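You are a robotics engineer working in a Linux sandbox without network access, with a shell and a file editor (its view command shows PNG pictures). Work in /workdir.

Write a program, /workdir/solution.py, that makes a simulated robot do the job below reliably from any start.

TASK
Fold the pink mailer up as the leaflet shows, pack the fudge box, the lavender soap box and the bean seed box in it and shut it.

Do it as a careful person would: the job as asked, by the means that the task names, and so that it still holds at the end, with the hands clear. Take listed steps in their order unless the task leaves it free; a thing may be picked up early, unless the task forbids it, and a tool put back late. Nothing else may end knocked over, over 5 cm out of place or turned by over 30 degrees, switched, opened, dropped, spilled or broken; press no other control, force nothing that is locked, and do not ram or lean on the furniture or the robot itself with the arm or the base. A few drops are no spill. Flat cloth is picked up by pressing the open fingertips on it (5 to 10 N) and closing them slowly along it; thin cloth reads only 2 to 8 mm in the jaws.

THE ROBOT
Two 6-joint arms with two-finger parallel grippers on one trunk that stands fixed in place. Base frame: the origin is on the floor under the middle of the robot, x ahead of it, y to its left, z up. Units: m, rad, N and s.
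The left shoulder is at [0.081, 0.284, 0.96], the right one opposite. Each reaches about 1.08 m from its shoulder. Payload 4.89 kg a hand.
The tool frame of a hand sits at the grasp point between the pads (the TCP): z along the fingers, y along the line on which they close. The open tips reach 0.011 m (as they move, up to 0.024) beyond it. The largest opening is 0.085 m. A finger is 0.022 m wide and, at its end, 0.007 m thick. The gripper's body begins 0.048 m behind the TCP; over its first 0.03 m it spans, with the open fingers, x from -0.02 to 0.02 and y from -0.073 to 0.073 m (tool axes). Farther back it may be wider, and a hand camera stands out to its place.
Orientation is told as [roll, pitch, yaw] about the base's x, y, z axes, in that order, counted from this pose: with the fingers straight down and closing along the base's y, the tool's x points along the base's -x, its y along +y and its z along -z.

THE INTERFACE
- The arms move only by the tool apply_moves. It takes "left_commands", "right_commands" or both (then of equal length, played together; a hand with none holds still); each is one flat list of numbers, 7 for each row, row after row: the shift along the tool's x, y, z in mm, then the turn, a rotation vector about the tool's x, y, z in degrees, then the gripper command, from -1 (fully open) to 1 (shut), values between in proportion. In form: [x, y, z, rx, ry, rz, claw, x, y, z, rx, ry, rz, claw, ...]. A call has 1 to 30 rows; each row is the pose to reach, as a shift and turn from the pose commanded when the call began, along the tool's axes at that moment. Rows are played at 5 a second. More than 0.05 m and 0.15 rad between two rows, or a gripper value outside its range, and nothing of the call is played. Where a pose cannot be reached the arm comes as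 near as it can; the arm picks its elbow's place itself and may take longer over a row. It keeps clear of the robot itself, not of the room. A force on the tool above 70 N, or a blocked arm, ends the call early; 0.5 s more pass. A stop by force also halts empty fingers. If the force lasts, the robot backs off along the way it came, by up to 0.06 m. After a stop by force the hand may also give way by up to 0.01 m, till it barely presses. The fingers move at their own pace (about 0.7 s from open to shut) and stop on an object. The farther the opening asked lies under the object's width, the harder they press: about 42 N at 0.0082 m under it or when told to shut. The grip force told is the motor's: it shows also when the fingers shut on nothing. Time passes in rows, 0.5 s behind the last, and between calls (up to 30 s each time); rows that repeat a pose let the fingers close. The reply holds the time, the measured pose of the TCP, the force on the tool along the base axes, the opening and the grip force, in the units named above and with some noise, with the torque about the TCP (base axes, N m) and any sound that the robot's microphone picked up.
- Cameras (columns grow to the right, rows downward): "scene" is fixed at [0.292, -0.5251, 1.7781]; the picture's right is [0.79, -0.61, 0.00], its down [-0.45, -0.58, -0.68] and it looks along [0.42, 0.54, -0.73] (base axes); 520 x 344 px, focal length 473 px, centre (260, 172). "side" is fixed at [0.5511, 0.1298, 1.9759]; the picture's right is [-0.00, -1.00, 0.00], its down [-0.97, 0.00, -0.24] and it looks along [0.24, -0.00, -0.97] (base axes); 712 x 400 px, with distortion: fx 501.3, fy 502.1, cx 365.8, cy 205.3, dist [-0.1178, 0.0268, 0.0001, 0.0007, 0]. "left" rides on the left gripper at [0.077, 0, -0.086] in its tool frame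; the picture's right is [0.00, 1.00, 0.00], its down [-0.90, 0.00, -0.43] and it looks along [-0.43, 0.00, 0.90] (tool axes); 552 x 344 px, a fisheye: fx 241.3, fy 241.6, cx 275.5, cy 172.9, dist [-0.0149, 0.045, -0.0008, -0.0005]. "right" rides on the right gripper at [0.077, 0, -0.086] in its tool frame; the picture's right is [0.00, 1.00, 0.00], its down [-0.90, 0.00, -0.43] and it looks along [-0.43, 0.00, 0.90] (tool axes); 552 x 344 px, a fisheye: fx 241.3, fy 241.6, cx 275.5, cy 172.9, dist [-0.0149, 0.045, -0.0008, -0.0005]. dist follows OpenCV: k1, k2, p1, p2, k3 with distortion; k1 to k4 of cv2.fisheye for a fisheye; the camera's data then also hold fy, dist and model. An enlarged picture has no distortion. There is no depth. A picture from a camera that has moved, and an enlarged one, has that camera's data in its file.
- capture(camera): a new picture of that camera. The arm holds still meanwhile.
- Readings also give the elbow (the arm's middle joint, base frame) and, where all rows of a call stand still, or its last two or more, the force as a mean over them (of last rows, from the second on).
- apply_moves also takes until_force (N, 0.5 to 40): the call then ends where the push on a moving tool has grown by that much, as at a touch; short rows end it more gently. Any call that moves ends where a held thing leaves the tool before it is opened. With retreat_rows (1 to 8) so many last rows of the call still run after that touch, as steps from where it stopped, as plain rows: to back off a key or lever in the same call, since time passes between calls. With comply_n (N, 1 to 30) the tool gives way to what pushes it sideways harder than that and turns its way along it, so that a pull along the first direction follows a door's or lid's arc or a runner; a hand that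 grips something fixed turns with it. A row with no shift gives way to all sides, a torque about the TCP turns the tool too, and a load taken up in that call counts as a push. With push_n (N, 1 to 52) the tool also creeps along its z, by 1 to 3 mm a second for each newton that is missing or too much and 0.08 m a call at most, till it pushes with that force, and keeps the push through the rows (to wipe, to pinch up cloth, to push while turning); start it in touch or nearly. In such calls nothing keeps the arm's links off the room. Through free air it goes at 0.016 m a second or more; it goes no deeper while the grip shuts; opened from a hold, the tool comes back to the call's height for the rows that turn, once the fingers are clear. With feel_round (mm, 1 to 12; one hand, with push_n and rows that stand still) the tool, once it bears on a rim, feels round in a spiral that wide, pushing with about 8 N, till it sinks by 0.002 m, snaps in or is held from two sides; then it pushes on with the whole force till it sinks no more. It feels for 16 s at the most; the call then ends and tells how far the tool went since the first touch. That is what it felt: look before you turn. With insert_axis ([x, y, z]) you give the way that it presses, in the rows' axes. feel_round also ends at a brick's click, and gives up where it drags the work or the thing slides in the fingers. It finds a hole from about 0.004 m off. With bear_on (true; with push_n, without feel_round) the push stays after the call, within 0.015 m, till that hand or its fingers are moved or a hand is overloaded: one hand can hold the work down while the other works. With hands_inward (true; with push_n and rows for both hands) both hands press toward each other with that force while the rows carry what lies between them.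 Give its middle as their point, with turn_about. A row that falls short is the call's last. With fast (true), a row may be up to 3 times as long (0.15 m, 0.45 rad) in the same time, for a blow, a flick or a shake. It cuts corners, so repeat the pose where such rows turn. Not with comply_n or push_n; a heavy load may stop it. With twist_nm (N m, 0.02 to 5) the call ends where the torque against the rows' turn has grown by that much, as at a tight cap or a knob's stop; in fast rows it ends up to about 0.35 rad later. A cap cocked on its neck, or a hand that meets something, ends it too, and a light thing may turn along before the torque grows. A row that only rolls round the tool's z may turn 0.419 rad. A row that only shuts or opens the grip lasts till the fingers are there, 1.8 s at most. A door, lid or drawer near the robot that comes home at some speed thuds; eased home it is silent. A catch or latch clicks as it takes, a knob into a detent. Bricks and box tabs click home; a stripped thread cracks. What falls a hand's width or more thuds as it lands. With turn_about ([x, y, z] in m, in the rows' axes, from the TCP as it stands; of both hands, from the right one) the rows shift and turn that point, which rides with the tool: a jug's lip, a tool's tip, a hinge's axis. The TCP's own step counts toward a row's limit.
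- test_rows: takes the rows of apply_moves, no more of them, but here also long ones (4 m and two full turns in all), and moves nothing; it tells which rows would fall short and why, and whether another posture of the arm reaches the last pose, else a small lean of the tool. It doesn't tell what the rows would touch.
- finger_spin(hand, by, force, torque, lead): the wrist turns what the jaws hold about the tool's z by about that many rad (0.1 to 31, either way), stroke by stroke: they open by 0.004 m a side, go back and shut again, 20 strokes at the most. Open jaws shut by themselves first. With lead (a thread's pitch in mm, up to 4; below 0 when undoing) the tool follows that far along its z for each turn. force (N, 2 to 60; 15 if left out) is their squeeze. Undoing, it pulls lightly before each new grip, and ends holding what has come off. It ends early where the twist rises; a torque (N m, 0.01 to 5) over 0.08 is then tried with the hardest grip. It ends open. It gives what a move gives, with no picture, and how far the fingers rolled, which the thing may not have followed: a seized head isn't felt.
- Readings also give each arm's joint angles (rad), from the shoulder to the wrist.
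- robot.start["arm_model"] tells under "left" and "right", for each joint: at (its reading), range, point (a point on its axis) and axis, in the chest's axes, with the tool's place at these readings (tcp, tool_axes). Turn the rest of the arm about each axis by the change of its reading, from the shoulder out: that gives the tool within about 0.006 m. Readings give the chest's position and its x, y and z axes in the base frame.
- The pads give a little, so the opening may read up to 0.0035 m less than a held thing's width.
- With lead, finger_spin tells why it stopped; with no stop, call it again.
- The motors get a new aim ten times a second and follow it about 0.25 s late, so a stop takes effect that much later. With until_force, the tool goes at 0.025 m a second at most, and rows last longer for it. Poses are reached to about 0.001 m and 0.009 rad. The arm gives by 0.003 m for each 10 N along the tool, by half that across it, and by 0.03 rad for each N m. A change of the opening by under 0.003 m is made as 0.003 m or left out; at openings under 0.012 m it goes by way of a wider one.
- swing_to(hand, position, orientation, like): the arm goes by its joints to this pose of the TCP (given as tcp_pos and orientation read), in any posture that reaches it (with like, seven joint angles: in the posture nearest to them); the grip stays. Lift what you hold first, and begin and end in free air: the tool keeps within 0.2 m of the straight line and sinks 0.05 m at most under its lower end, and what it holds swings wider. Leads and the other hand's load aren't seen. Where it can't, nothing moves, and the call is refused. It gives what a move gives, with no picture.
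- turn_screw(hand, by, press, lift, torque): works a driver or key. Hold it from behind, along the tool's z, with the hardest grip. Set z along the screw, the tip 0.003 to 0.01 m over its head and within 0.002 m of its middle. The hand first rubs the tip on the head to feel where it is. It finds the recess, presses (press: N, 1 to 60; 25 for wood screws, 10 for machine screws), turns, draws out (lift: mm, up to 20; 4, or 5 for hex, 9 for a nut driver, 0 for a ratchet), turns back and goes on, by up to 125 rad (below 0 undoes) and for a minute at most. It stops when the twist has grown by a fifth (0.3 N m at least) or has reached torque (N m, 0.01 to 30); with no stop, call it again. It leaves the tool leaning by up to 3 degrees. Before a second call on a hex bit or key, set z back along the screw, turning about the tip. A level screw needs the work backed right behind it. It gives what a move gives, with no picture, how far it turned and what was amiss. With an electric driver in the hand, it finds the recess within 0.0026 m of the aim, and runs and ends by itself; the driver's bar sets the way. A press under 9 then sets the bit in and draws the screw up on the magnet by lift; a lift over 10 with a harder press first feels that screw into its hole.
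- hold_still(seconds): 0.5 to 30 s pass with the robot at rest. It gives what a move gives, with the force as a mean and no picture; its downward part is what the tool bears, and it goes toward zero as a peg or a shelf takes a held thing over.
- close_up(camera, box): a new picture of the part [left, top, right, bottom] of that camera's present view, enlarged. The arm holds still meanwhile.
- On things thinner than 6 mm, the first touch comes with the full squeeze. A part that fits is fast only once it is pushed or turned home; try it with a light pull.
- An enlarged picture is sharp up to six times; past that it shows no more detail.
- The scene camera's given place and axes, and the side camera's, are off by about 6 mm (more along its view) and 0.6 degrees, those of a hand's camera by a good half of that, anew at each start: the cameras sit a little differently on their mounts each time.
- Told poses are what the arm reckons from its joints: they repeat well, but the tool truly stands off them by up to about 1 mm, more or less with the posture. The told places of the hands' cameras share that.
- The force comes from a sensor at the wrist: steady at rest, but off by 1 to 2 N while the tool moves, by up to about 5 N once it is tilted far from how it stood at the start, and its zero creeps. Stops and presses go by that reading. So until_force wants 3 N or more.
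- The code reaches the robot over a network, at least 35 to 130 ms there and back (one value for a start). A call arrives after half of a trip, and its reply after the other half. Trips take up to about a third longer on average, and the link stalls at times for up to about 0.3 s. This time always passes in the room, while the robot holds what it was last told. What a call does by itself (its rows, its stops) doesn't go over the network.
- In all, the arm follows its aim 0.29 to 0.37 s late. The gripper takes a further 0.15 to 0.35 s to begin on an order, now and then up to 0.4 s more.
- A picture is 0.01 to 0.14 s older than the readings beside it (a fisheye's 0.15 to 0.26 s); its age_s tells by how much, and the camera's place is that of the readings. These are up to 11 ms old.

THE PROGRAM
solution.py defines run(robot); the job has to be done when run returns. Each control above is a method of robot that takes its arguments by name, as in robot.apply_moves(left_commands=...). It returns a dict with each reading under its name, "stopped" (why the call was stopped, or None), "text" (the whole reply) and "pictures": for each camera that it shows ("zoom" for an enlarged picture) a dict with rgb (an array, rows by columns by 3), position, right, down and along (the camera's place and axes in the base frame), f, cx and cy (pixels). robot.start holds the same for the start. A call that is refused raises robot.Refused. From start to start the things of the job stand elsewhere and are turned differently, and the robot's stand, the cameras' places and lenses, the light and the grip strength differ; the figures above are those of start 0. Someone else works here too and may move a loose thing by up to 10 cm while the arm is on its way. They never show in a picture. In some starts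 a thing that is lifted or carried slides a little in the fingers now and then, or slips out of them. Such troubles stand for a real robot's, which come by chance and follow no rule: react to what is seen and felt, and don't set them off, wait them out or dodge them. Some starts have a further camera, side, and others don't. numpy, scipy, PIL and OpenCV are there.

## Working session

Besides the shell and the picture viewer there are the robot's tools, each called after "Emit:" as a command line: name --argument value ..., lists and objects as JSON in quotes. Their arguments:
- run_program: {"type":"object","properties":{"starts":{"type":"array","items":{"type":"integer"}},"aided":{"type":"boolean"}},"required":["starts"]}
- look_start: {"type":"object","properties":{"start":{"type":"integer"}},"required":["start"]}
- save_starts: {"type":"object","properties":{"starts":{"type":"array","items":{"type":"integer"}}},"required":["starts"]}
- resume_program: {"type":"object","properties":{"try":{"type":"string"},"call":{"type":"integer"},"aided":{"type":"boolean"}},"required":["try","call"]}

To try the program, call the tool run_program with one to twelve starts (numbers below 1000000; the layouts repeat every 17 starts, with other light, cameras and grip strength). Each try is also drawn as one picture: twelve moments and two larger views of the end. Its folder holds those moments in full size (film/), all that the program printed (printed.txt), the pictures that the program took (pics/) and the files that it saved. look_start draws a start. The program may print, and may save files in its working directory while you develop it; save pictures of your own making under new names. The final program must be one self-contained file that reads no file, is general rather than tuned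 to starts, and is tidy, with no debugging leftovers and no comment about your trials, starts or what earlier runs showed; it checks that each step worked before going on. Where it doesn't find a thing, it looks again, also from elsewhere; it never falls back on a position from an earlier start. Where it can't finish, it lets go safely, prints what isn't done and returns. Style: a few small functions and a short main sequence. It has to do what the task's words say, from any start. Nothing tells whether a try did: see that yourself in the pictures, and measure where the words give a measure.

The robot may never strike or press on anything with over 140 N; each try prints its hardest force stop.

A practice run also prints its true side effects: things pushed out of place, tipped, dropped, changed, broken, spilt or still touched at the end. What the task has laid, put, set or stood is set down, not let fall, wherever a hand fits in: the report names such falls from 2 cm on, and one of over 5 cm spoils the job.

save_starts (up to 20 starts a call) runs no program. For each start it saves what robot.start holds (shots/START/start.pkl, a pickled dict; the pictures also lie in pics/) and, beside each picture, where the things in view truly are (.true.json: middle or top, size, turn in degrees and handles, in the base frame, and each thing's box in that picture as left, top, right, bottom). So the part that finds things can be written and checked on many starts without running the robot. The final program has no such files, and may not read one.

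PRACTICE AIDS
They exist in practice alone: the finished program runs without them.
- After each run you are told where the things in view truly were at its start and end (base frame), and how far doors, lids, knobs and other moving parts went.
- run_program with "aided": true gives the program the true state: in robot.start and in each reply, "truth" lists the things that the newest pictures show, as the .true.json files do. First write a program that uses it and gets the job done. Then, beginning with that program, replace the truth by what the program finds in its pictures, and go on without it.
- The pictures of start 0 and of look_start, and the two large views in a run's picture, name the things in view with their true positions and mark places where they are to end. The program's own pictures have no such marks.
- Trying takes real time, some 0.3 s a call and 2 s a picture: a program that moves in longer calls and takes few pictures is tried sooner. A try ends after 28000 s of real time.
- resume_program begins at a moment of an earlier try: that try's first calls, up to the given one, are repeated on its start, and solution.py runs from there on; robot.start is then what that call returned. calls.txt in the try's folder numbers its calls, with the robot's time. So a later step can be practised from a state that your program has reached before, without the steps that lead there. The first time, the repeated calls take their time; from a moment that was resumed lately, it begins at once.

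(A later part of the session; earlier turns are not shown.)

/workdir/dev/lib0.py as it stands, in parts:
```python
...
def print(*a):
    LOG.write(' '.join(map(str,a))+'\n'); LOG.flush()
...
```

```bash
cd /workdir; ls; ls dev runs my; cat dev/lib0.py; cat dev/mk dev/last dev/mont
```

```text
__pycache__
dev
my
pics
runs
shots
solution.py
start0
dev:
cam.py
e1.py
e10.py
e2.py
e3.py
e4.py
e5.py
e6.py
e7.py
e8.py
e9.py
last
lib0.py
mk
mont

my:
blank.png
leaf.png
m.png
ortho0.png
ov_a.png
ov_b.png
ov_c.png

runs:
002_start0
003_start10
004_start10
005_start10
006_start10
007_start10
008_start10
009_start10
010_start10
011_start10
012_start10
013_start10
014_start10
import json, re, time
import numpy as np
from scipy.spatial.transform import Rotation as Rot, Slerp
np.set_printoptions(precision=1, suppress=True, linewidth=200)
LOG = open('log.txt','w')
def print(*a):
    LOG.write(' '.join(map(str,a))+'\n'); LOG.flush()
T0 = time.time()
DOWN = np.diag([-1.0, 1.0, -1.0])
TIP = 24.0

def unit(v):
    v = np.asarray(v, float); return v / np.linalg.norm(v)
def rotm(axis, deg):
    return Rot.from_rotvec(unit(axis) * np.radians(deg)).as_matrix()
def frame(z, cam):
    z = unit(z); x = np.asarray(cam, float); x = unit(x - z * (x @ z))
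    return np.column_stack([x, np.cross(z, x), z])

class Rig:
    """poses in mm, base frame"""
    def __init__(s, robot):
        s.robot = robot; s.last = robot.start; s.cmd = {}; s.grip = {}; s.n = 0
        for h in ("left", "right"):
            s.cmd[h] = s.meas(h); s.grip[h] = float(np.clip(1 - 2 * s.last[h + "_opening"] / 0.085, -1, 1))
        s.O = np.zeros(3); s.B = np.eye(3)
    def meas(s, h):
        return np.array(s.last[h + "_tcp_pos"]) * 1000, Rot.from_euler("xyz", s.last[h + "_orientation"]).as_matrix() @ DOWN
    def set_box(s, xyz, yaw):
        s.O = np.array(xyz, float); s.B = rotm([0, 0, 1], yaw)
    def box_truth(s):
        m = [t for t in s.last["truth"] if t["name"] == "pink mailer"][0]
        s.set_box([m["centre"][0] * 1000, m["centre"][1] * 1000, 740], m["yaw"])
    def W(s, p, R, tip=TIP):
        R = s.B @ R
        return s.O + s.B @ np.asarray(p, float) - R[:, 2] * tip, R
    def L(s, pose, tip=TIP):
        p, R = pose
        return s.B.T @ (p + R[:, 2] * tip - s.O), s.B.T @ R
    def rows(s, h, way, step, turn):
        p, R = s.cmd[h]; g = s.grip[h]; out = []
        for w in way:
            p2, R2 = w[0], w[1]; g2 = w[2] if len(w) > 2 else g
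            rv = Rot.from_matrix(R.T @ R2).as_rotvec()
            n = max(1, int(np.ceil(max(np.linalg.norm(p2 - p) / step, np.degrees(np.linalg.norm(rv)) / turn) - 1e-6)))
            for k in range(1, n + 1):
                out.append((p + (p2 - p) * k / n, R @ Rot.from_rotvec(rv * k / n).as_matrix(), g + (g2 - g) * k / n))
            p, R, g = p2, R2, g2
        return out
    def move(s, left=None, right=None, step=40, turn=8, tag="", **kw):
        plan = {h: s.rows(h, w, step, turn) for h, w in (("left", left), ("right", right)) if w}
        n = max(map(len, plan.values()))
        for h in plan: plan[h] += [plan[h][-1]] * (n - len(plan[h]))
        for i in range(0, n, 30):
            args = {}
            for h, rows in plan.items():
                p0, R0 = s.cmd[h]; flat = []
                for p, R, g in rows[i:i + 30]:
                    flat += [*(R0.T @ (p - p0)), *np.degrees(Rot.from_matrix(R0.T @ R).as_rotvec()), g]
                args[h + "_commands"] = [float(x) for x in flat]
            before = dict(s.cmd)
            s.last = s.robot.apply_moves(**args, **kw); s.n += 1
            for h, rows in plan.items():
                p, R, g = rows[i:i + 30][-1]; s.cmd[h] = (p, R); s.grip[h] = g
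            if s.last["stopped"]:
                m = re.search(r"row (\d+)", s.last["stopped"])
                for h, rows in plan.items():
                    pm, Rm = s.meas(h)
                    if m and "row's line" in s.last["stopped"]:
                        k = int(m.group(1)); pts = [before[h]] + rows[i:i + 30]
                        a, b = pts[k - 1][0], pts[k][0]; d = b - a
                        t = (pm - a) @ d / max(d @ d, 1e-9)
                        s.cmd[h] = (a + t * d, pts[k][1])
                    else: s.cmd[h] = (pm, Rm)
            elif "push_n" in kw:
                for h in plan: s.cmd[h] = s.meas(h)
            if s.last["stopped"]: break
        s.log(tag, list(plan))
        return s.last
    def log(s, tag, hands=("left", "right")):
        r = s.last; t = f"#{s.n} {tag} t={r['time']:.0f}/{time.time()-T0:.0f}"
        for h in hands:
            p, R = s.L(s.meas(h)); e = s.B.T @ (s.meas(h)[0] - s.cmd[h][0])
            t += f" | {h[0]} {p} e{e} F{s.B.T @ np.array(r[h + '_contact_force'])}" + (f" op{r[h + '_opening'] * 1000:.1f}" if r[h + '_opening'] > 0.0003 else "")
        if r["stopped"]: t += " STOP " + str(r["stopped"])[11:80]
        if "truth" in r:
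            T = r["truth"]; m = [x for x in T if x["name"] == "pink mailer"]
            t += " | "
            if m: t += f"box{s.B.T @ (np.array(m[0]['centre']) * 1000 - s.O)} yaw{m[0]['yaw']} tilt{m[0]['tilt']} "
            t += " ".join("".join(w[0] for w in x["name"].split()[2:]).upper() + f"={x['now']:.0f}" for x in T if "moves" in x and abs(x["now"]) > 0.5)
        print(t)
    def snap(s, cam, centre=None, half=150):
        if centre is None:
            r = s.robot.capture(camera=cam)
        else:
            c = s.robot.start["pictures"].get(cam) or s.pics[cam]
            q = s.O + s.B @ np.array(centre, float) - c["position"] * 1000; z = q @ c["along"]
            x, y, w = q @ c["right"] / z * c["f"] + c["cx"], q @ c["down"] / z * c["f"] + c["cy"], half / z * c["f"]
            H, Wd = c["rgb"].shape[:2]
            r = s.robot.close_up(camera=cam, box=[int(max(0, x - w)), int(max(0, y - w * .6)), int(min(Wd, x + w)), int(min(H, y + w * .6))])
        s.n += 1
        if "truth" in r: s.last = {**s.last, "truth": r["truth"]}
        return r
    def hold(s, t=1, tag="hold"):
        s.last = s.robot.hold_still(seconds=t); s.n += 1; s.log(tag)
    def ang(s, name):
        for x in s.last["truth"]:
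            if "moves" in x and "".join(w[0] for w in x["name"].split()[2:]).upper() == name: return x["now"]
        return float("nan")

class Stop(Exception): pass
def run(robot):
    try: main(robot)
    except Stop as e: print("STOPPED", e)
#!/bin/bash
cd /workdir/dev; cat "$@" > ../solution.py; python3 -m py_compile ../solution.py
#!/bin/bash
cd /workdir; d=$(ls -d runs/* | tail -1); date; echo $d; cat $d/log.txt 2>/dev/null | cut -c1-${1:-260} || ls $d; ls $d/pics | grep png | grep -v ^000 | tr '\n' ' '
#!/usr/bin/env python3
import sys,glob,cv2,numpy as np
# mont [run|-] cols [scale] [names...]
a=sys.argv[1:]
d=sorted(glob.glob('/workdir/runs/*'))[-1] if a[0]=='-' else sorted(glob.glob(f'/workdir/runs/{a[0]}*'))[-1]
cols=int(a[1]); sc=float(a[2]) if len(a)>2 else 1
fs=[f for f in sorted(glob.glob(d+'/pics/*.png')) if not f.split('/')[-1].startswith('000')]
if len(a)>3:
    if a[3]=='film': fs=sorted(glob.glob(d+'/film/*.png'))
    elif ':' in a[3]: i,j=[int(x) if x else None for x in a[3].split(':')]; fs=fs[i:j]
    else: fs=[f for n in a[3:] for f in fs if f.split('/')[-1].startswith(n)]
ims=[cv2.imread(f) for f in fs]
ims=[cv2.resize(i,None,fx=sc,fy=sc,interpolation=cv2.INTER_AREA if sc<1 else cv2.INTER_CUBIC) for i in ims]
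H=max(i.shape[0] for i in ims); W=max(i.shape[1] for i in ims)
out=np.zeros((H*((len(ims)+cols-1)//cols),W*min(cols,len(ims)),3),np.uint8)
for k,(i,f) in enumerate(zip(ims,fs)):
    i=i.copy(); cv2.putText(i,f.split('/')[-1][:-4],(4,16),0,0.5,(0,255,255),1)
    out[k//cols*H:k//cols*H+i.shape[0],k%cols*W:k%cols*W+i.shape[1]]=i
cv2.imwrite('/workdir/my/m.png',out); print(out.shape)
```

View /workdir/my/leaf.png

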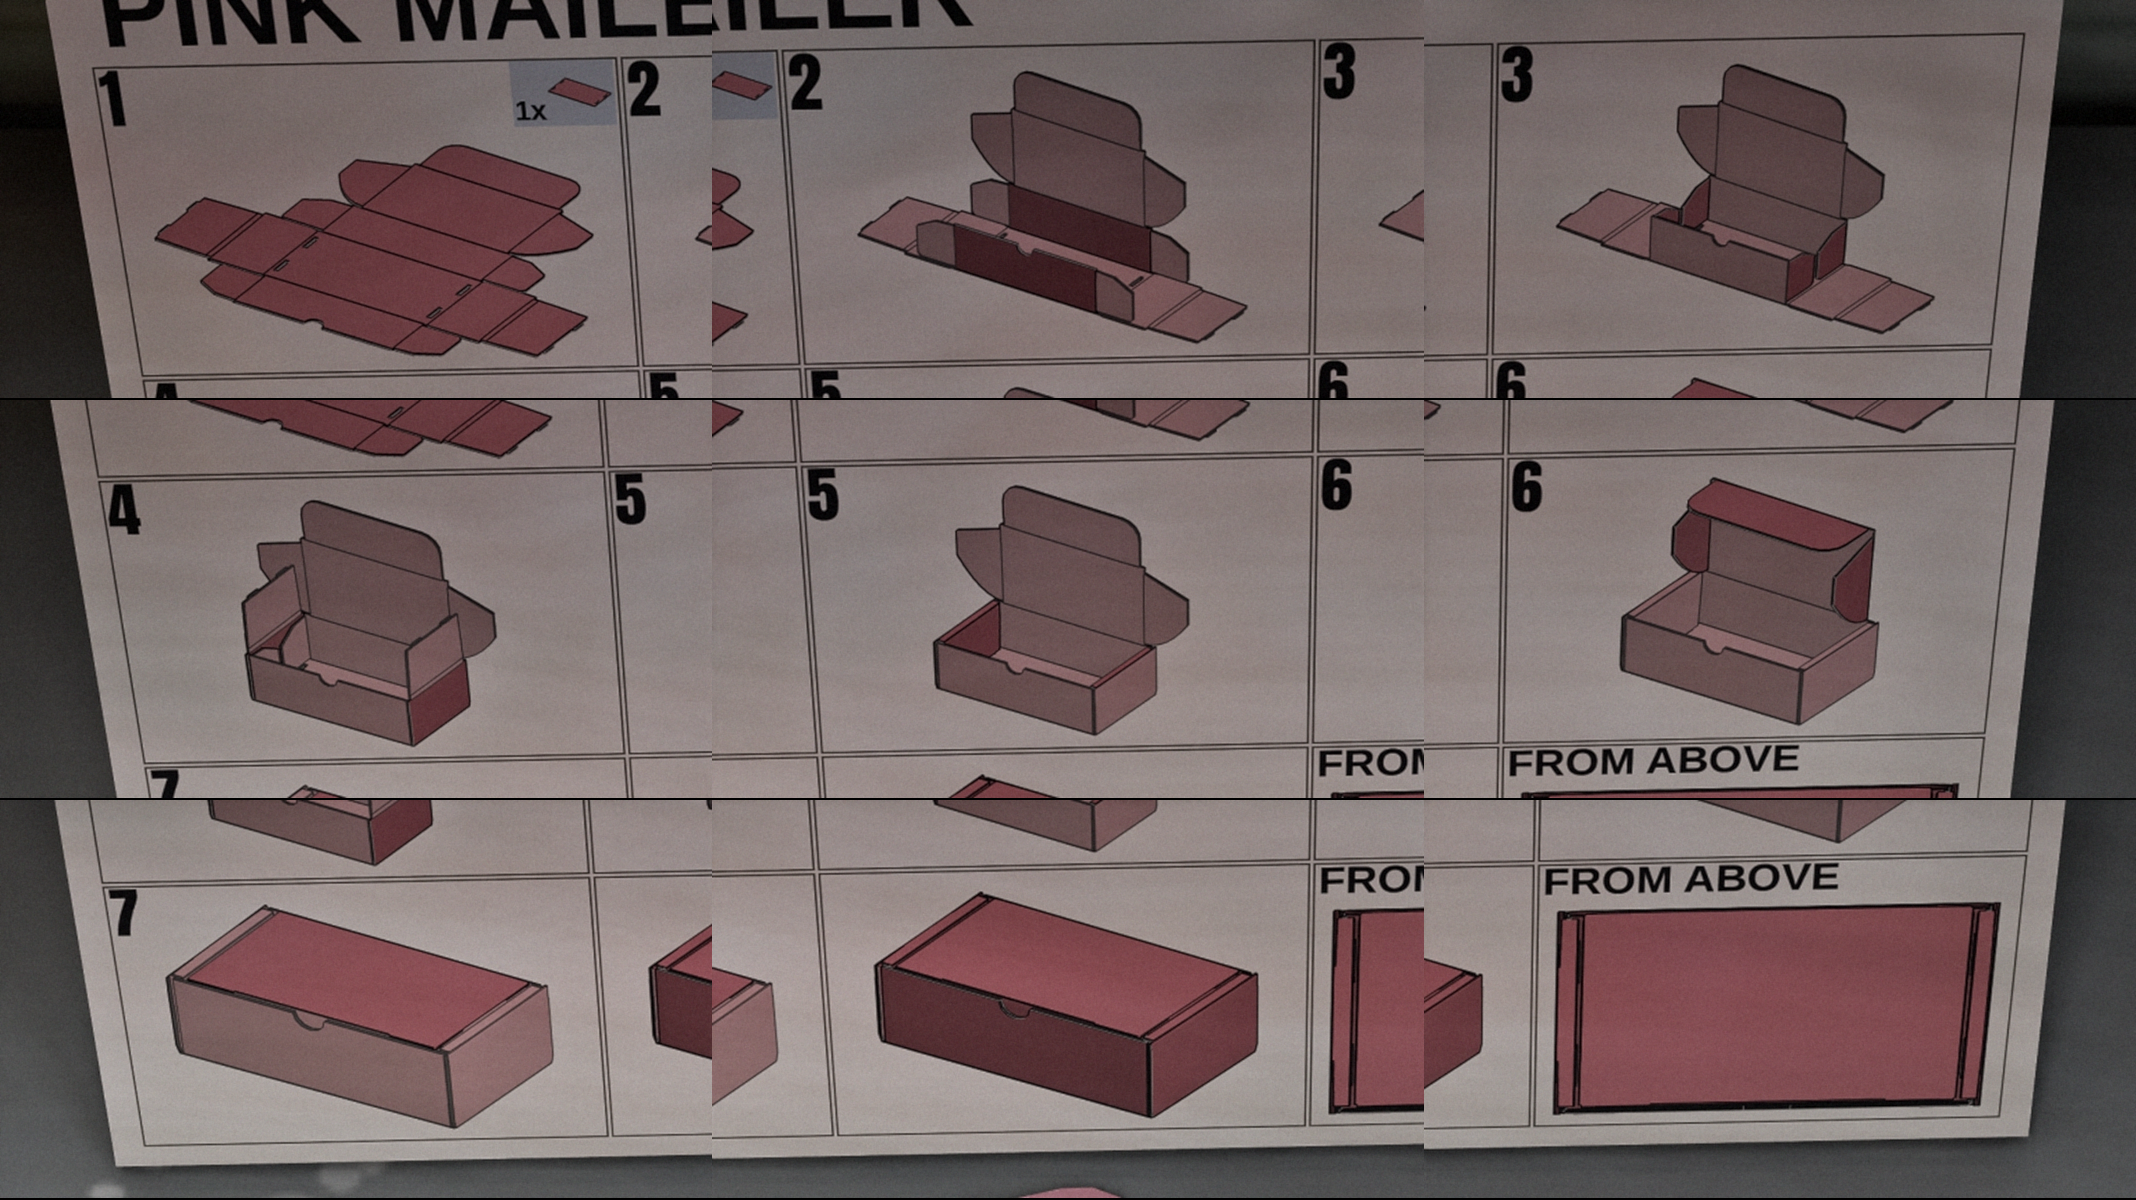

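View /workdir/my/ortho0.png

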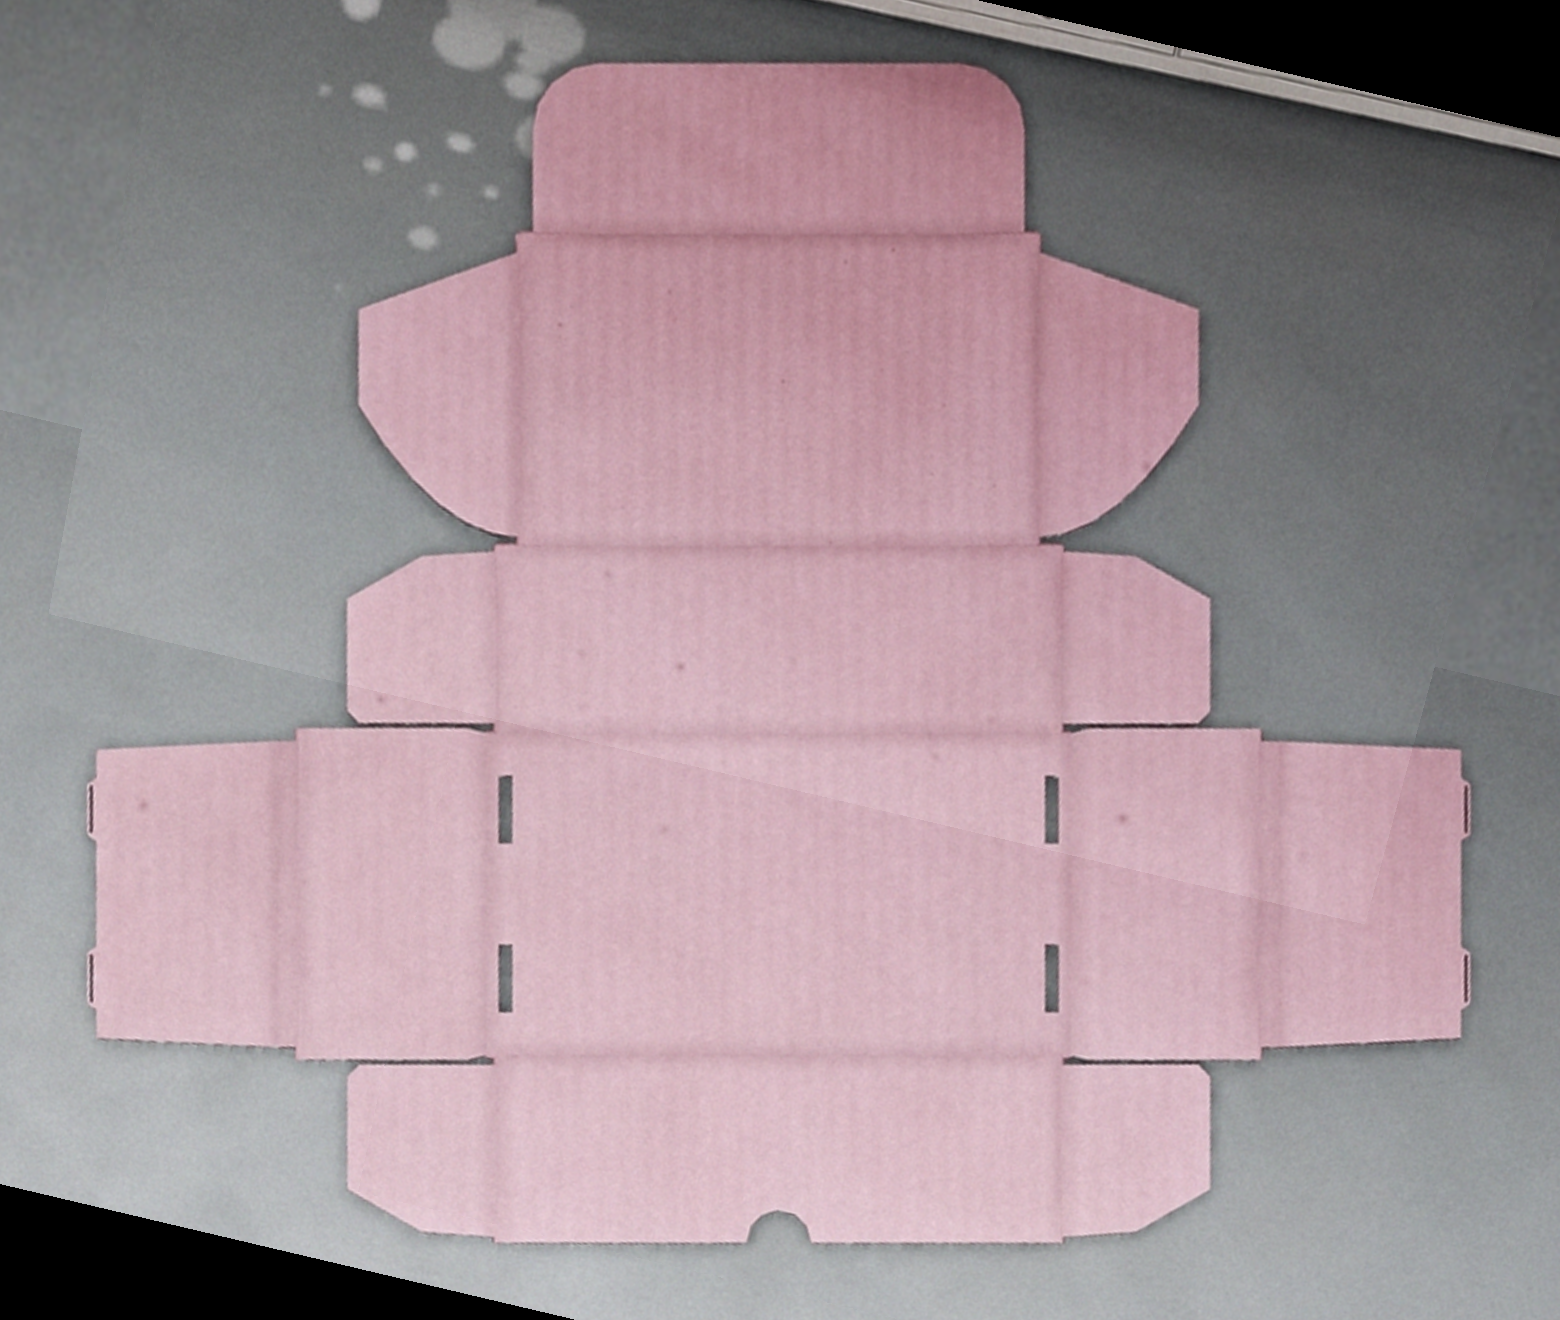

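```bash
cd /workdir; cat dev/e9.py; echo ------; cat dev/e10.py; echo -----; cut -c1-220 runs/013_start10/log.txt | head -60; echo; cut -c1-220 runs/014_start10/log.txt | head -60
```

```text
def main(robot):
    g = Rig(robot); g.box_truth()
    RL = frame([0.35,0,-1],[-1,0,0])
    def RP(phi):
        s,c=np.sin(np.radians(phi)),np.cos(np.radians(phi)); return frame([0,s,-c],[0,-c,-s])
    def under(a,phi,r=52,u=60):
        R=RP(phi); ar=np.radians(a); rad=np.array([0,-np.cos(ar),np.sin(ar)]); nrm=np.array([0,-np.sin(ar),-np.cos(ar)])
        off=1.4+max(0,(62.3-r)*np.tan(np.radians(90-phi-a))) if a<90-phi else 1.4
        c=np.array([u,-54,1.4])+rad*r+nrm*off
        return g.W(c+11*R[:,0],R)
    RN=frame([0,0,-1],[0,-1,0])
    g.move(left=[(*g.W([-195,70,30],RN),1),g.W([-195,70,1],RN)], right=[(*g.W([195,70,30],RN),1),g.W([195,70,1],RN)], tag="above")
    g.move(left=[g.W([-195,-35,1],RN),g.W([-195,-30,1],RN)], right=[g.W([195,-35,1],RN),g.W([195,-30,1],RN)], step=12, tag="push")
    g.move(left=[g.W([-195,-30,40],RN)], right=[g.W([195,-30,40],RN),g.W([60,-260,40],RP(45))], tag="up")
    g.box_truth()
    g.move(left=[g.W([-30,-15,20],RL),g.W([-30,-15,8],RL)], right=[g.W([60,-150,-25],RP(45))])
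    g.move(left=[g.W([-30,-15,-5],RL)], right=[under(-8,45)], step=5, tag="press")
    def go(*A,phi=45):
        g.move(right=[under(a,phi) for a in A], step=6, tag=f"to {A[-1]}")
        a=np.radians(g.ang("FW")); F=g.B.T@g.last["right_contact_force"]; print("     Ft %.1f"%-(F@[0,np.sin(a),np.cos(a)]))
        if np.linalg.norm(g.meas("right")[0]-g.cmd["right"][0])>15 or g.ang("FW")<1: raise Stop
    for a in (10,18,26,34,45): go(a)
    for a in (35,20): go(a)
    go(45,60); go(75,90); go(75); go(60); go(40)
    go(60,80,100,120); go(100); go(80); go(60); g.hold(3)
    g.snap("scene",[0,0,30],200)
    g.move(left=[g.W([-30,-15,20],RL),g.W([-50,35,20],RL),g.W([-50,35,8],RL)])
    g.move(left=[g.W([-50,35,-3],RL)], step=5, tag="press")
    go(80,100,120); go(135,150,phi=30); go(160,170,phi=20); go(150,phi=30); go(130,phi=30); go(110); go(90); go(70); g.hold(5)
------
def main(robot):
    g = Rig(robot); g.box_truth()
    def RP(phi):
        s,c=np.sin(np.radians(phi)),np.cos(np.radians(phi)); return frame([0,s,-c],[0,-c,-s])
    RL=frame([0,-0.4,-1],[0,-1,0]); RL=frame([0,-0.2,-1],[0,-1,0])
    RL=frame([0,-0.3,-1],[-0.02,1,0])
    def under(a,phi,r=54,u=20):
        R=RP(phi); ar=np.radians(a); rad=np.array([0,-np.cos(ar),np.sin(ar)]); nrm=np.array([0,-np.sin(ar),-np.cos(ar)])
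        off=1.4+max(0,(62.3-r)*np.tan(np.radians(90-phi-a))) if a<90-phi else 1.4
        c=np.array([u,-54,1.4])+rad*r+nrm*off
        return g.W(c+11*R[:,0],R)
    RL=frame([0.35,0,-1],[-1,0,0])
    g.move(left=[(*g.W([0,-15,40],RL),1),g.W([0,-15,8],RL)], right=[g.W([20,-150,-25],RP(45))])
    g.move(left=[g.W([0,-15,-5],RL)], right=[under(-8,45)], step=5, tag="press")
    def go(*A,phi=45):
        g.move(right=[under(a,phi) for a in A], step=8, tag=f"to {A[-1]}")
        a=np.radians(g.ang("FW")); F=g.B.T@g.last["right_contact_force"]-[0.8,-1.9,-0.3]; print("     Ft %.1f"%-(F@[0,np.sin(a),np.cos(a)]))
        if np.linalg.norm(g.meas("right")[0]-g.cmd["right"][0])>15 or g.ang("FW")<1: raise Stop
    go(10,30,50,70,90); g.box_truth(); go(105); go(85,60,40); g.box_truth()
    RO=frame([0,0,-1],[0,-1,0])
    g.move(left=[g.W([0,-15,30],RL),(*g.W([0,43,30],RO,11),-1),g.W([0,43,5],RO,11)], right=[g.W([20,-160,40],RP(45))])
    g.move(left=[g.W([0,43,-7],RO,11)], step=5, tag="press")
    g.box_truth()
    go(45,60,80,100,115,130,phi=55); g.box_truth(); go(110,90,70,55,phi=55); g.hold(2); g.box_truth()
    go(80,100,120,135,150,phi=55); go(130,110,90,70,phi=55); g.hold(2); g.box_truth()
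    go(90,110,130,150,165,175,phi=55); go(150,130,110,90,70,phi=55); g.hold(10)
    g.snap("side",[0,0,30],200)
-----
#1 above t=3/4 | l [-195.2   70.3    1.2] e[-0.3  0.2  0.2] F[0.1 0.1 0.3] | r [194.3  69.9   1. ] e[-0.6 -0.2  0. ] F[-0.3 -0.3  0.2] | box[0. 0. 1.] yaw-87.0 tilt0 
#2 push t=6/11 | l [-194.8  -29.9    1.2] e[ 0.2 -0.   0.2] F[ 0.1 -0.1 -0.1] | r [194.5 -30.    1. ] e[-0.4 -0.1  0. ] F[-0.2 -0.3  0.2] | box[ -0.9 -93.1   2. ] yaw-87.0 tilt0 
#3 up t=8/16 | l [-195.   -30.1   39.8] e[-0.  -0.1 -0.2] F[-0.2 -0.1 -0.4] | r [  60.1 -260.6   40.5] e[ 0.2 -0.7  0.4] F[ 0.9 -1.8 -0.3] | box[ -0.9 -93.1   2. ] yaw-87.0 tilt0 
#4  t=12/21 | l [-29.5 -15.2   8.5] e[ 0.6 -0.2  0.5] F[-0.8 -0.6  0.4] | r [  60.1 -150.1  -25.1] e[ 0.1 -0.1 -0.2] F[ 0.9 -2.   0.1] | box[0. 0. 2.] yaw-87.0 tilt0 
#5 press t=14/27 | l [-29.6 -15.1   6.7] e[ 0.4 -0.2 11.6] F[-2.5 -7.6 27.4] | r [  59.7 -111.9  -28. ] e[-0.3 -0.8  0.5] F[ 0.8 -2.7 -0.7] | box[0. 0. 1.] yaw-87.0 tilt0 
#6 to 10 t=16/31 | r [  59.6 -115.2   -6. ] e[-0.3 -0.7 -0.1] F[ 0.1 -3.3 -3.6] | box[0. 0. 1.] yaw-87.0 tilt0 FW=9
     Ft 4.1
#7 to 18 t=17/34 | r [  59.8 -114.     3.1] e[-0.2 -0.8 -0.2] F[ 1.7 -3.3 -4.3] | box[0. 0. 1.] yaw-87.0 tilt0 FW=17
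     Ft 5.1
#8 to 26 t=18/37 | r [  59.9 -111.8   11.8] e[-0.1 -1.2 -0.1] F[ 1.7 -3.1 -5.4] | box[0. 0. 1.] yaw-87.0 tilt0 FW=25
     Ft 6.2
#9 to 34 t=19/40 | r [  60.1 -107.9   19.3] e[ 0.1 -1.1 -0.5] F[ 2.3 -4.  -4.3] | box[0. 0. 1.] yaw-87.0 tilt0 FW=32
     Ft 5.8
#10 to 45 t=21/42 | r [  59.8 -100.4   29.3] e[-0.2 -0.9 -0.1] F[ 1.3 -4.  -4.6] | box[0. 0. 1.] yaw-87.0 tilt0 FW=44
     Ft 6.1
#11 to 35 t=22/45 | r [  60.  -107.4   21.4] e[-0.  -1.2  0.6] F[ 2.  -3.5 -2. ] | box[0. 0. 1.] yaw-87.0 tilt0 FW=34
     Ft 3.6
#12 to 20 t=23/48 | r [  59.8 -113.2    6.3] e[-0.1 -0.5  0.7] F[ 0.8 -2.2 -0.5] | box[0.1 1.  1. ] yaw-87.0 tilt0 FW=20
     Ft 1.2
#13 to 60 t=26/54 | r [ 59.6 -90.1  37.6] e[-0.3 -1.  -0.3] F[ 1.  -4.5 -5.3] | box[0.1 1.  1. ] yaw-87.0 tilt0 FW=57
     Ft 6.6
#14 to 90 t=28/60 | r [ 59.8 -64.9  46.7] e[-0.2 -1.7  1.1] F[ 2.2 -8.8 -2.5] | box[0.2 3.  1. ] yaw-85.0 tilt0 FW=83
     Ft 9.1
#15 to 75 t=29/64 | r [ 59.9 -77.5  43.9] e[-0.1 -0.9  0.3] F[ 1.3 -3.3 -0.7] | box[0.2 3.  1. ] yaw-85.0 tilt0 FW=69
     Ft 3.3
#16 to 60 t=30/69 | r [ 59.7 -90.   38. ] e[-0.2 -1.  -0. ] F[-0.  -2.5 -0.6] | box[0.2 3.  1. ] yaw-85.0 tilt0 FW=54
     Ft 2.4
#17 to 40 t=32/73 | r [  60.2 -103.2   26. ] e[ 0.3 -0.2  0.6] F[ 0.8 -2.  -0.5] | box[0.2 3.  1. ] yaw-85.0 tilt0 FW=40
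     Ft 1.7
#18 to 120 t=36/85 | r [ 60.  -40.1  41.4] e[-0.  -3.2  2. ] F[  3.7 -11.9   3.2] | box[-6.2 15.3  1. ] yaw-76.0 tilt0 FW=85
     Ft 11.6
#19 to 100 t=37/91 | r [ 59.6 -55.   45.3] e[-0.4 -0.9  0.3] F[ 1.7 -2.7 -2.1] | box[-6.2 15.3  1. ] yaw-76.0 tilt0 FW=70
     Ft 3.2
#20 to 80 t=39/95 | r [ 59.5 -72.8  45.4] e[-0.4 -0.7  0.7] F[ 0.4 -2.1 -0.1] | box[-6.2 15.3  1. ] yaw-76.0 tilt0 FW=54
     Ft 1.8
#21 to 60 t=41/99 | r [ 59.8 -89.2  38. ] e[-0.2 -0.2 -0. ] F[ 0.9 -2.  -0.4] | box[-6.2 15.3  1. ] yaw-76.0 tilt0 FW=45
     Ft 1.7
#22 hold t=44/107 | l [-31.   -9.8   6.3] e[-1.   4.8 11.3] F[-4.2  4.8 23.1] | r [ 59.6 -89.1  38.4] e[-0.4 -0.1  0.4] F[ 0.8 -1.9 -0.4] | box[-6.2 15.3  1. ] yaw-76.0 tilt0 FW=45
#24  t=46/111 | l [-50.5  35.3   8.4] e[-0.5  0.3  0.3] F[-0.9 -0.2  0.6] | box[-5.3 13.3  2. ] yaw-76.0 tilt0 FW=45
#25 press t=47/114 | l [-50.   35.1   6.6] e[-0.   0.1  9.5] F[-2.3 -6.8 22.1] | box[-5.3 13.3  1. ] yaw-76.0 tilt0 FW=45
#26 to 120 t=50/123 | r [ 59.2 -37.1  39.7] e[-0.8 -0.1  0.4] F[ 0.8 -1.7 -0.6] | box[-8.2 35.5  1. ] yaw-66.0 tilt0 FW=31 ROW=1
     Ft 1.4
#27 to 150 t=53/128 | r [ 59.8 -19.8  23.7] e[-0.2 -0.6  0.6] F[-0.1 -2.2  1.3] | box[-8.2 35.5  1. ] yaw-66.0 tilt0 FW=25 ROW=1
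     Ft -0.3
#28 to 170 t=54/132 | r [ 59.5 -14.9   9.7] e[-0.5 -1.5  1.7] F[-0.3 -2.9  3.8] | box[-8.2 35.5  1. ] yaw-66.0 tilt0 FW=6 ROW=1
     Ft -3.5
#29 to 150 t=56/136 | r [ 60.  -19.9  23.5] e[ 0.  -0.7  0.4] F[ 0.2 -1.4 -1. ] | box[-8.2 35.5  1. ] yaw-66.0 tilt0 FW=22 ROW=1
     Ft 1.5
#30 to 130 t=57/140 | r [ 59.4 -31.8  37.3] e[-0.6 -0.6  0.7] F[ 0.8 -0.9 -1.2] | box[-8.2 35.5  1. ] yaw-66.0 tilt0 FW=22 ROW=1
     Ft 1.5
#31 to 110 t=59/144 | r [ 59.8 -45.7  43.6] e[-0.2 -0.4  0.6] F[ 0.7 -1.4 -0.9] | box[-8.2 35.5  1. ] yaw-66.0 tilt0 FW=22 ROW=1
     Ft 1.4
#32 to 90 t=60/147 | r [ 59.5 -63.7  45.8] e[-0.4 -0.6  0.1] F[ 0.4 -1.6 -0.7] | box[-8.2 35.5  1. ] yaw-66.0 tilt0 FW=22
     Ft 1.3
#33 to 70 t=62/151 | r [ 59.5 -81.2  42.1] e[-0.5 -0.4  0. ] F[ 0.6 -1.7 -0.3] | box[-8.2 35.5  1. ] yaw-66.0 tilt0 FW=22
     Ft 0.9
#34 hold t=68/165 | l [-51.9  38.6   6.7] e[-1.9  3.3  9.7] F[-6.3  1.2 20.1] | r [ 59.6 -81.2  42.1] e[-0.4 -0.4  0. ] F[ 0.6 -1.6 -0.4] | box[-8.2 34.5  1. ] yaw-66.0 tilt0 FW=22

#1  t=12/21 | l [ -0.9 -15.5   8.1] e[-0.9 -0.4  0.1] F[-0.4 -0.1  0.4] | r [  20.1 -149.8  -25.4] e[ 0.2  0.2 -0.5] F[ 1.5 -2.2 -0.3] | box[0. 0. 2.] yaw-87.0 tilt0 
#2 press t=14/27 | l [ -0.9 -15.4   6.6] e[-0.9 -0.4 11.5] F[-3.2 -7.7 27. ] | r [  19.9 -113.5  -26.2] e[-0.  -0.  -0.1] F[ 0.9 -2.7 -0.6] | box[0. 0. 1.] yaw-87.0 tilt0 
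#3 to 90 t=18/38 | r [ 20.4 -66.   47.4] e[ 0.4 -2.7 -0.1] F[  3.2 -11.1  -4.5] | box[0.2 3.  1. ] yaw-86.0 tilt0 FW=83
     Ft 9.6
#4 to 105 t=20/43 | r [ 20.1 -54.2  47. ] e[ 0.1 -4.9  1. ] F[  3.1 -19.9  -1.3] | box[-9.1 13.7  1. ] yaw-76.0 tilt0 FW=81
     Ft 17.9
#5 to 40 t=22/50 | r [  20.5 -104.    26.9] e[0.4 0.6 0.2] F[ 1.  -2.  -0.3] | box[-9.1 13.7  1. ] yaw-76.0 tilt0 FW=42
     Ft 0.0
#6  t=26/56 | l [-0.  42.2 -8.1] e[ 0.1 -0.9 -0.1] F[-0.1 -0.2  0.3] op85.1 | r [  20.1 -159.5   39.8] e[-0.   0.5 -0.2] F[-0.2 -2.2 -1.2] | box[-0.2 -1.   2. ] yaw-76.0 tilt0 FW=42
#7 press t=27/59 | l [ 0.6 42.6 -9.9] e[ 0.6 -0.5 10.1] F[-1.8 -4.9 20.6] op85.5 | box[0. 0. 1.] yaw-76.0 tilt0 FW=42
#8 to 130 t=32/71 | r [ 20.5 -28.2  35.5] e[ 0.4 -1.4  1. ] F[ 1.6 -8.6  1.6] | box[0. 0. 1.] yaw-76.0 tilt0 FW=130
     Ft 6.4
#9 to 55 t=35/78 | r [ 20.1 -92.6  35.5] e[ 0.1 -0.1 -0.2] F[ 0.3 -1.8 -0.1] | box[0. 0. 1.] yaw-76.0 tilt0 FW=66
     Ft -0.2
#10 hold t=38/82 | l [ 0.5 43.3 -9.9] e[ 0.5  0.2 10.1] F[-1.4 -3.1 20.3] op85.5 | r [ 20.3 -92.6  35.3] e[ 0.2 -0.1 -0.4] F[ 0.4 -1.8  0. ] | box[0. 0. 1.] yaw-76.0 tilt0 FW=66
#11 to 150 t=41/90 | r [ 19.9 -20.1  29.2] e[-0.2 -5.9  8.6] F[  2.2 -20.6  19.2] | box[-0.2  3.2  1. ] yaw-76.0 tilt0 FW=145 RFE=-20 LFE=-20
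     Ft 26.7
#12 to 70 t=44/97 | r [ 20.  -80.4  41.8] e[-0.1 -0.2 -0.7] F[ 0.  -1.5 -0.5] | box[-0.2  3.2  1. ] yaw-76.0 tilt0 FW=75 RFE=-9 LFE=-9
     Ft -0.4
#13 hold t=47/102 | l [  0.4  45.2 -10.1] e[0.5 1.9 9.9] F[-0.7  1.8 19.1] op85.8 | r [ 20.  -80.4  41.7] e[-0.1 -0.2 -0.8] F[ 0.2 -1.3 -0.3] | box[-0.2  3.2  1. ] yaw-76.0 tilt0 FW=75 RFE=-9 LFE=-9
#14 to 175 t=51/111 | r [ 19.1 -12.4  24.1] e[0. 0. 0.] F[ 0.  -1.   7.4] STOP row 16 (left hand): the force on the tool passed its limit at 70 N (t | box[-1.   8.5  1. ] yaw-75.0 tilt0 FW=156 RFE=-67 ROW=1 LFE=-67 LBE=1
     Ft 6.7
#15 to 70 t=54/120 | r [ 20.8 -81.5  39.8] e[ 0.9 -1.3 -2.7] F[ 0.1 -2.1 -0.4] | box[-0.7  9.5  1. ] yaw-75.0 tilt0 FW=84 RFE=-36 LBE=1 LFE=-36
     Ft 0.2
#16 hold t=65/137 | l [ 0.4 43.7 -9.3] e[ 0.2  3.5 10.7] F[-0.6 -1.3  4.7] op85.1 | r [ 20.9 -81.4  39.6] e[ 1.  -1.2 -2.9] F[ 0.3 -1.9 -0.1] | box[-0.7  9.5  1. ] yaw-75.0 tilt0 FW=84 RFE=-36 LBE=1 LFE=-36
```

```bash
cd /workdir; python3 - <<'E'
import pickle,json,pprint
s=pickle.load(open('shots/10/start.pkl','rb'))
print(s.keys())
pprint.pprint(s['arm_model'],width=200,compact=True)
E
ls shots/10 shots/10/pics; cat shots/10/pics/000_side.true.json | python3 -c "
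import json,sys
for t in json.load(sys.stdin): print(t)" | cut -c1-420
```

```text
dict_keys(['stopped', 'text', 'time', 'left_tcp_pos', 'left_orientation', 'left_contact_force', 'left_torque', 'left_opening', 'left_finger_force', 'left_joint angles', 'left_elbow', 'right_tcp_pos', 'right_orientation', 'right_contact_force', 'right_torque', 'right_opening', 'right_finger_force', 'right_joint angles', 'right_elbow', 'chest position', 'chest axes', 'pictures', 'arm_model'])
{'left': {'at': [0.06161, 0.20612, 0.0, 1.63433, 1.84097, 1.57045, 0.0637],
          'axis': [[0.0, 0.0, -1.0], [0.0615, 0.9981, 0.0], [0.0, 0.0, 0.0], [0.0615, 0.9981, 0.0], [-0.0615, -0.9981, 0.0], [0.9981, -0.0615, 0.0005], [-0.0005, 0.0004, 1.0]],
          'point': [[0.06, 0.42, 0.0], [0.0515, 0.2823, 0.0], [0.0515, 0.2823, 0.0], [0.1464, 0.4077, 0.416], [0.5235, 0.3844, 0.3116], [0.5157, 0.2577, 0.3116], [0.6156, 0.2515, 0.2116]],
          'range': [[-2.96706, 2.96706], [-1.65806, 1.95477], [0.0, 0.0], [0.03491, 2.86234], [-1.15192, 4.76475], [-2.96706, 2.96706], [-3.05433, 3.05433]],
          'slides': [False, False, False, False, False, False, False],
          'tcp': [0.6156, 0.2514, 0.0696],
          'tool_axes': [[-1.0, -0.0021, -0.0005], [-0.0021, 1.0, -0.0004], [0.0005, -0.0004, -1.0]]},
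 'right': {'at': [-0.09913, 0.08343, 0.0, 1.77622, 1.86035, 1.57097, -0.09809],
           'axis': [[0.0, 0.0, 1.0], [0.0989, 0.9951, 0.0], [0.0, 0.0, 0.0], [0.0989, 0.9951, 0.0], [-0.0989, -0.9951, 0.0], [-0.9951, 0.0989, -0.0006], [0.0006, -0.0002, -1.0]],
           'point': [[0.06, -0.42, 0.0], [0.0737, -0.2827, 0.0], [0.0737, -0.2827, 0.0], [0.0959, -0.4165, 0.4235], [0.4698, -0.4537, 0.3118], [0.4824, -0.3273, 0.3118], [0.582, -0.3372, 0.2119]],
           'range': [[-2.96706, 2.96706], [-1.65806, 1.95477], [0.0, 0.0], [0.03491, 2.86234], [-1.15192, 4.76475], [-2.96706, 2.96706], [-3.05433, 3.05433]],
           'slides': [False, False, False, False, False, False, False],
           'tcp': [0.5821, -0.3373, 0.0699],
           'tool_axes': [[-1.0, 0.0009, -0.0006], [0.0009, 1.0, -0.0002], [0.0006, -0.0002, -1.0]]}}
shots/10:
pics
start.pkl

shots/10/pics:
000_left.json
000_left.png
000_left.true.json
000_right.json
000_right.png
000_right.true.json
000_scene.json
000_scene.png
000_scene.true.json
000_side.json
000_side.png
000_side.true.json
time_s
things
```

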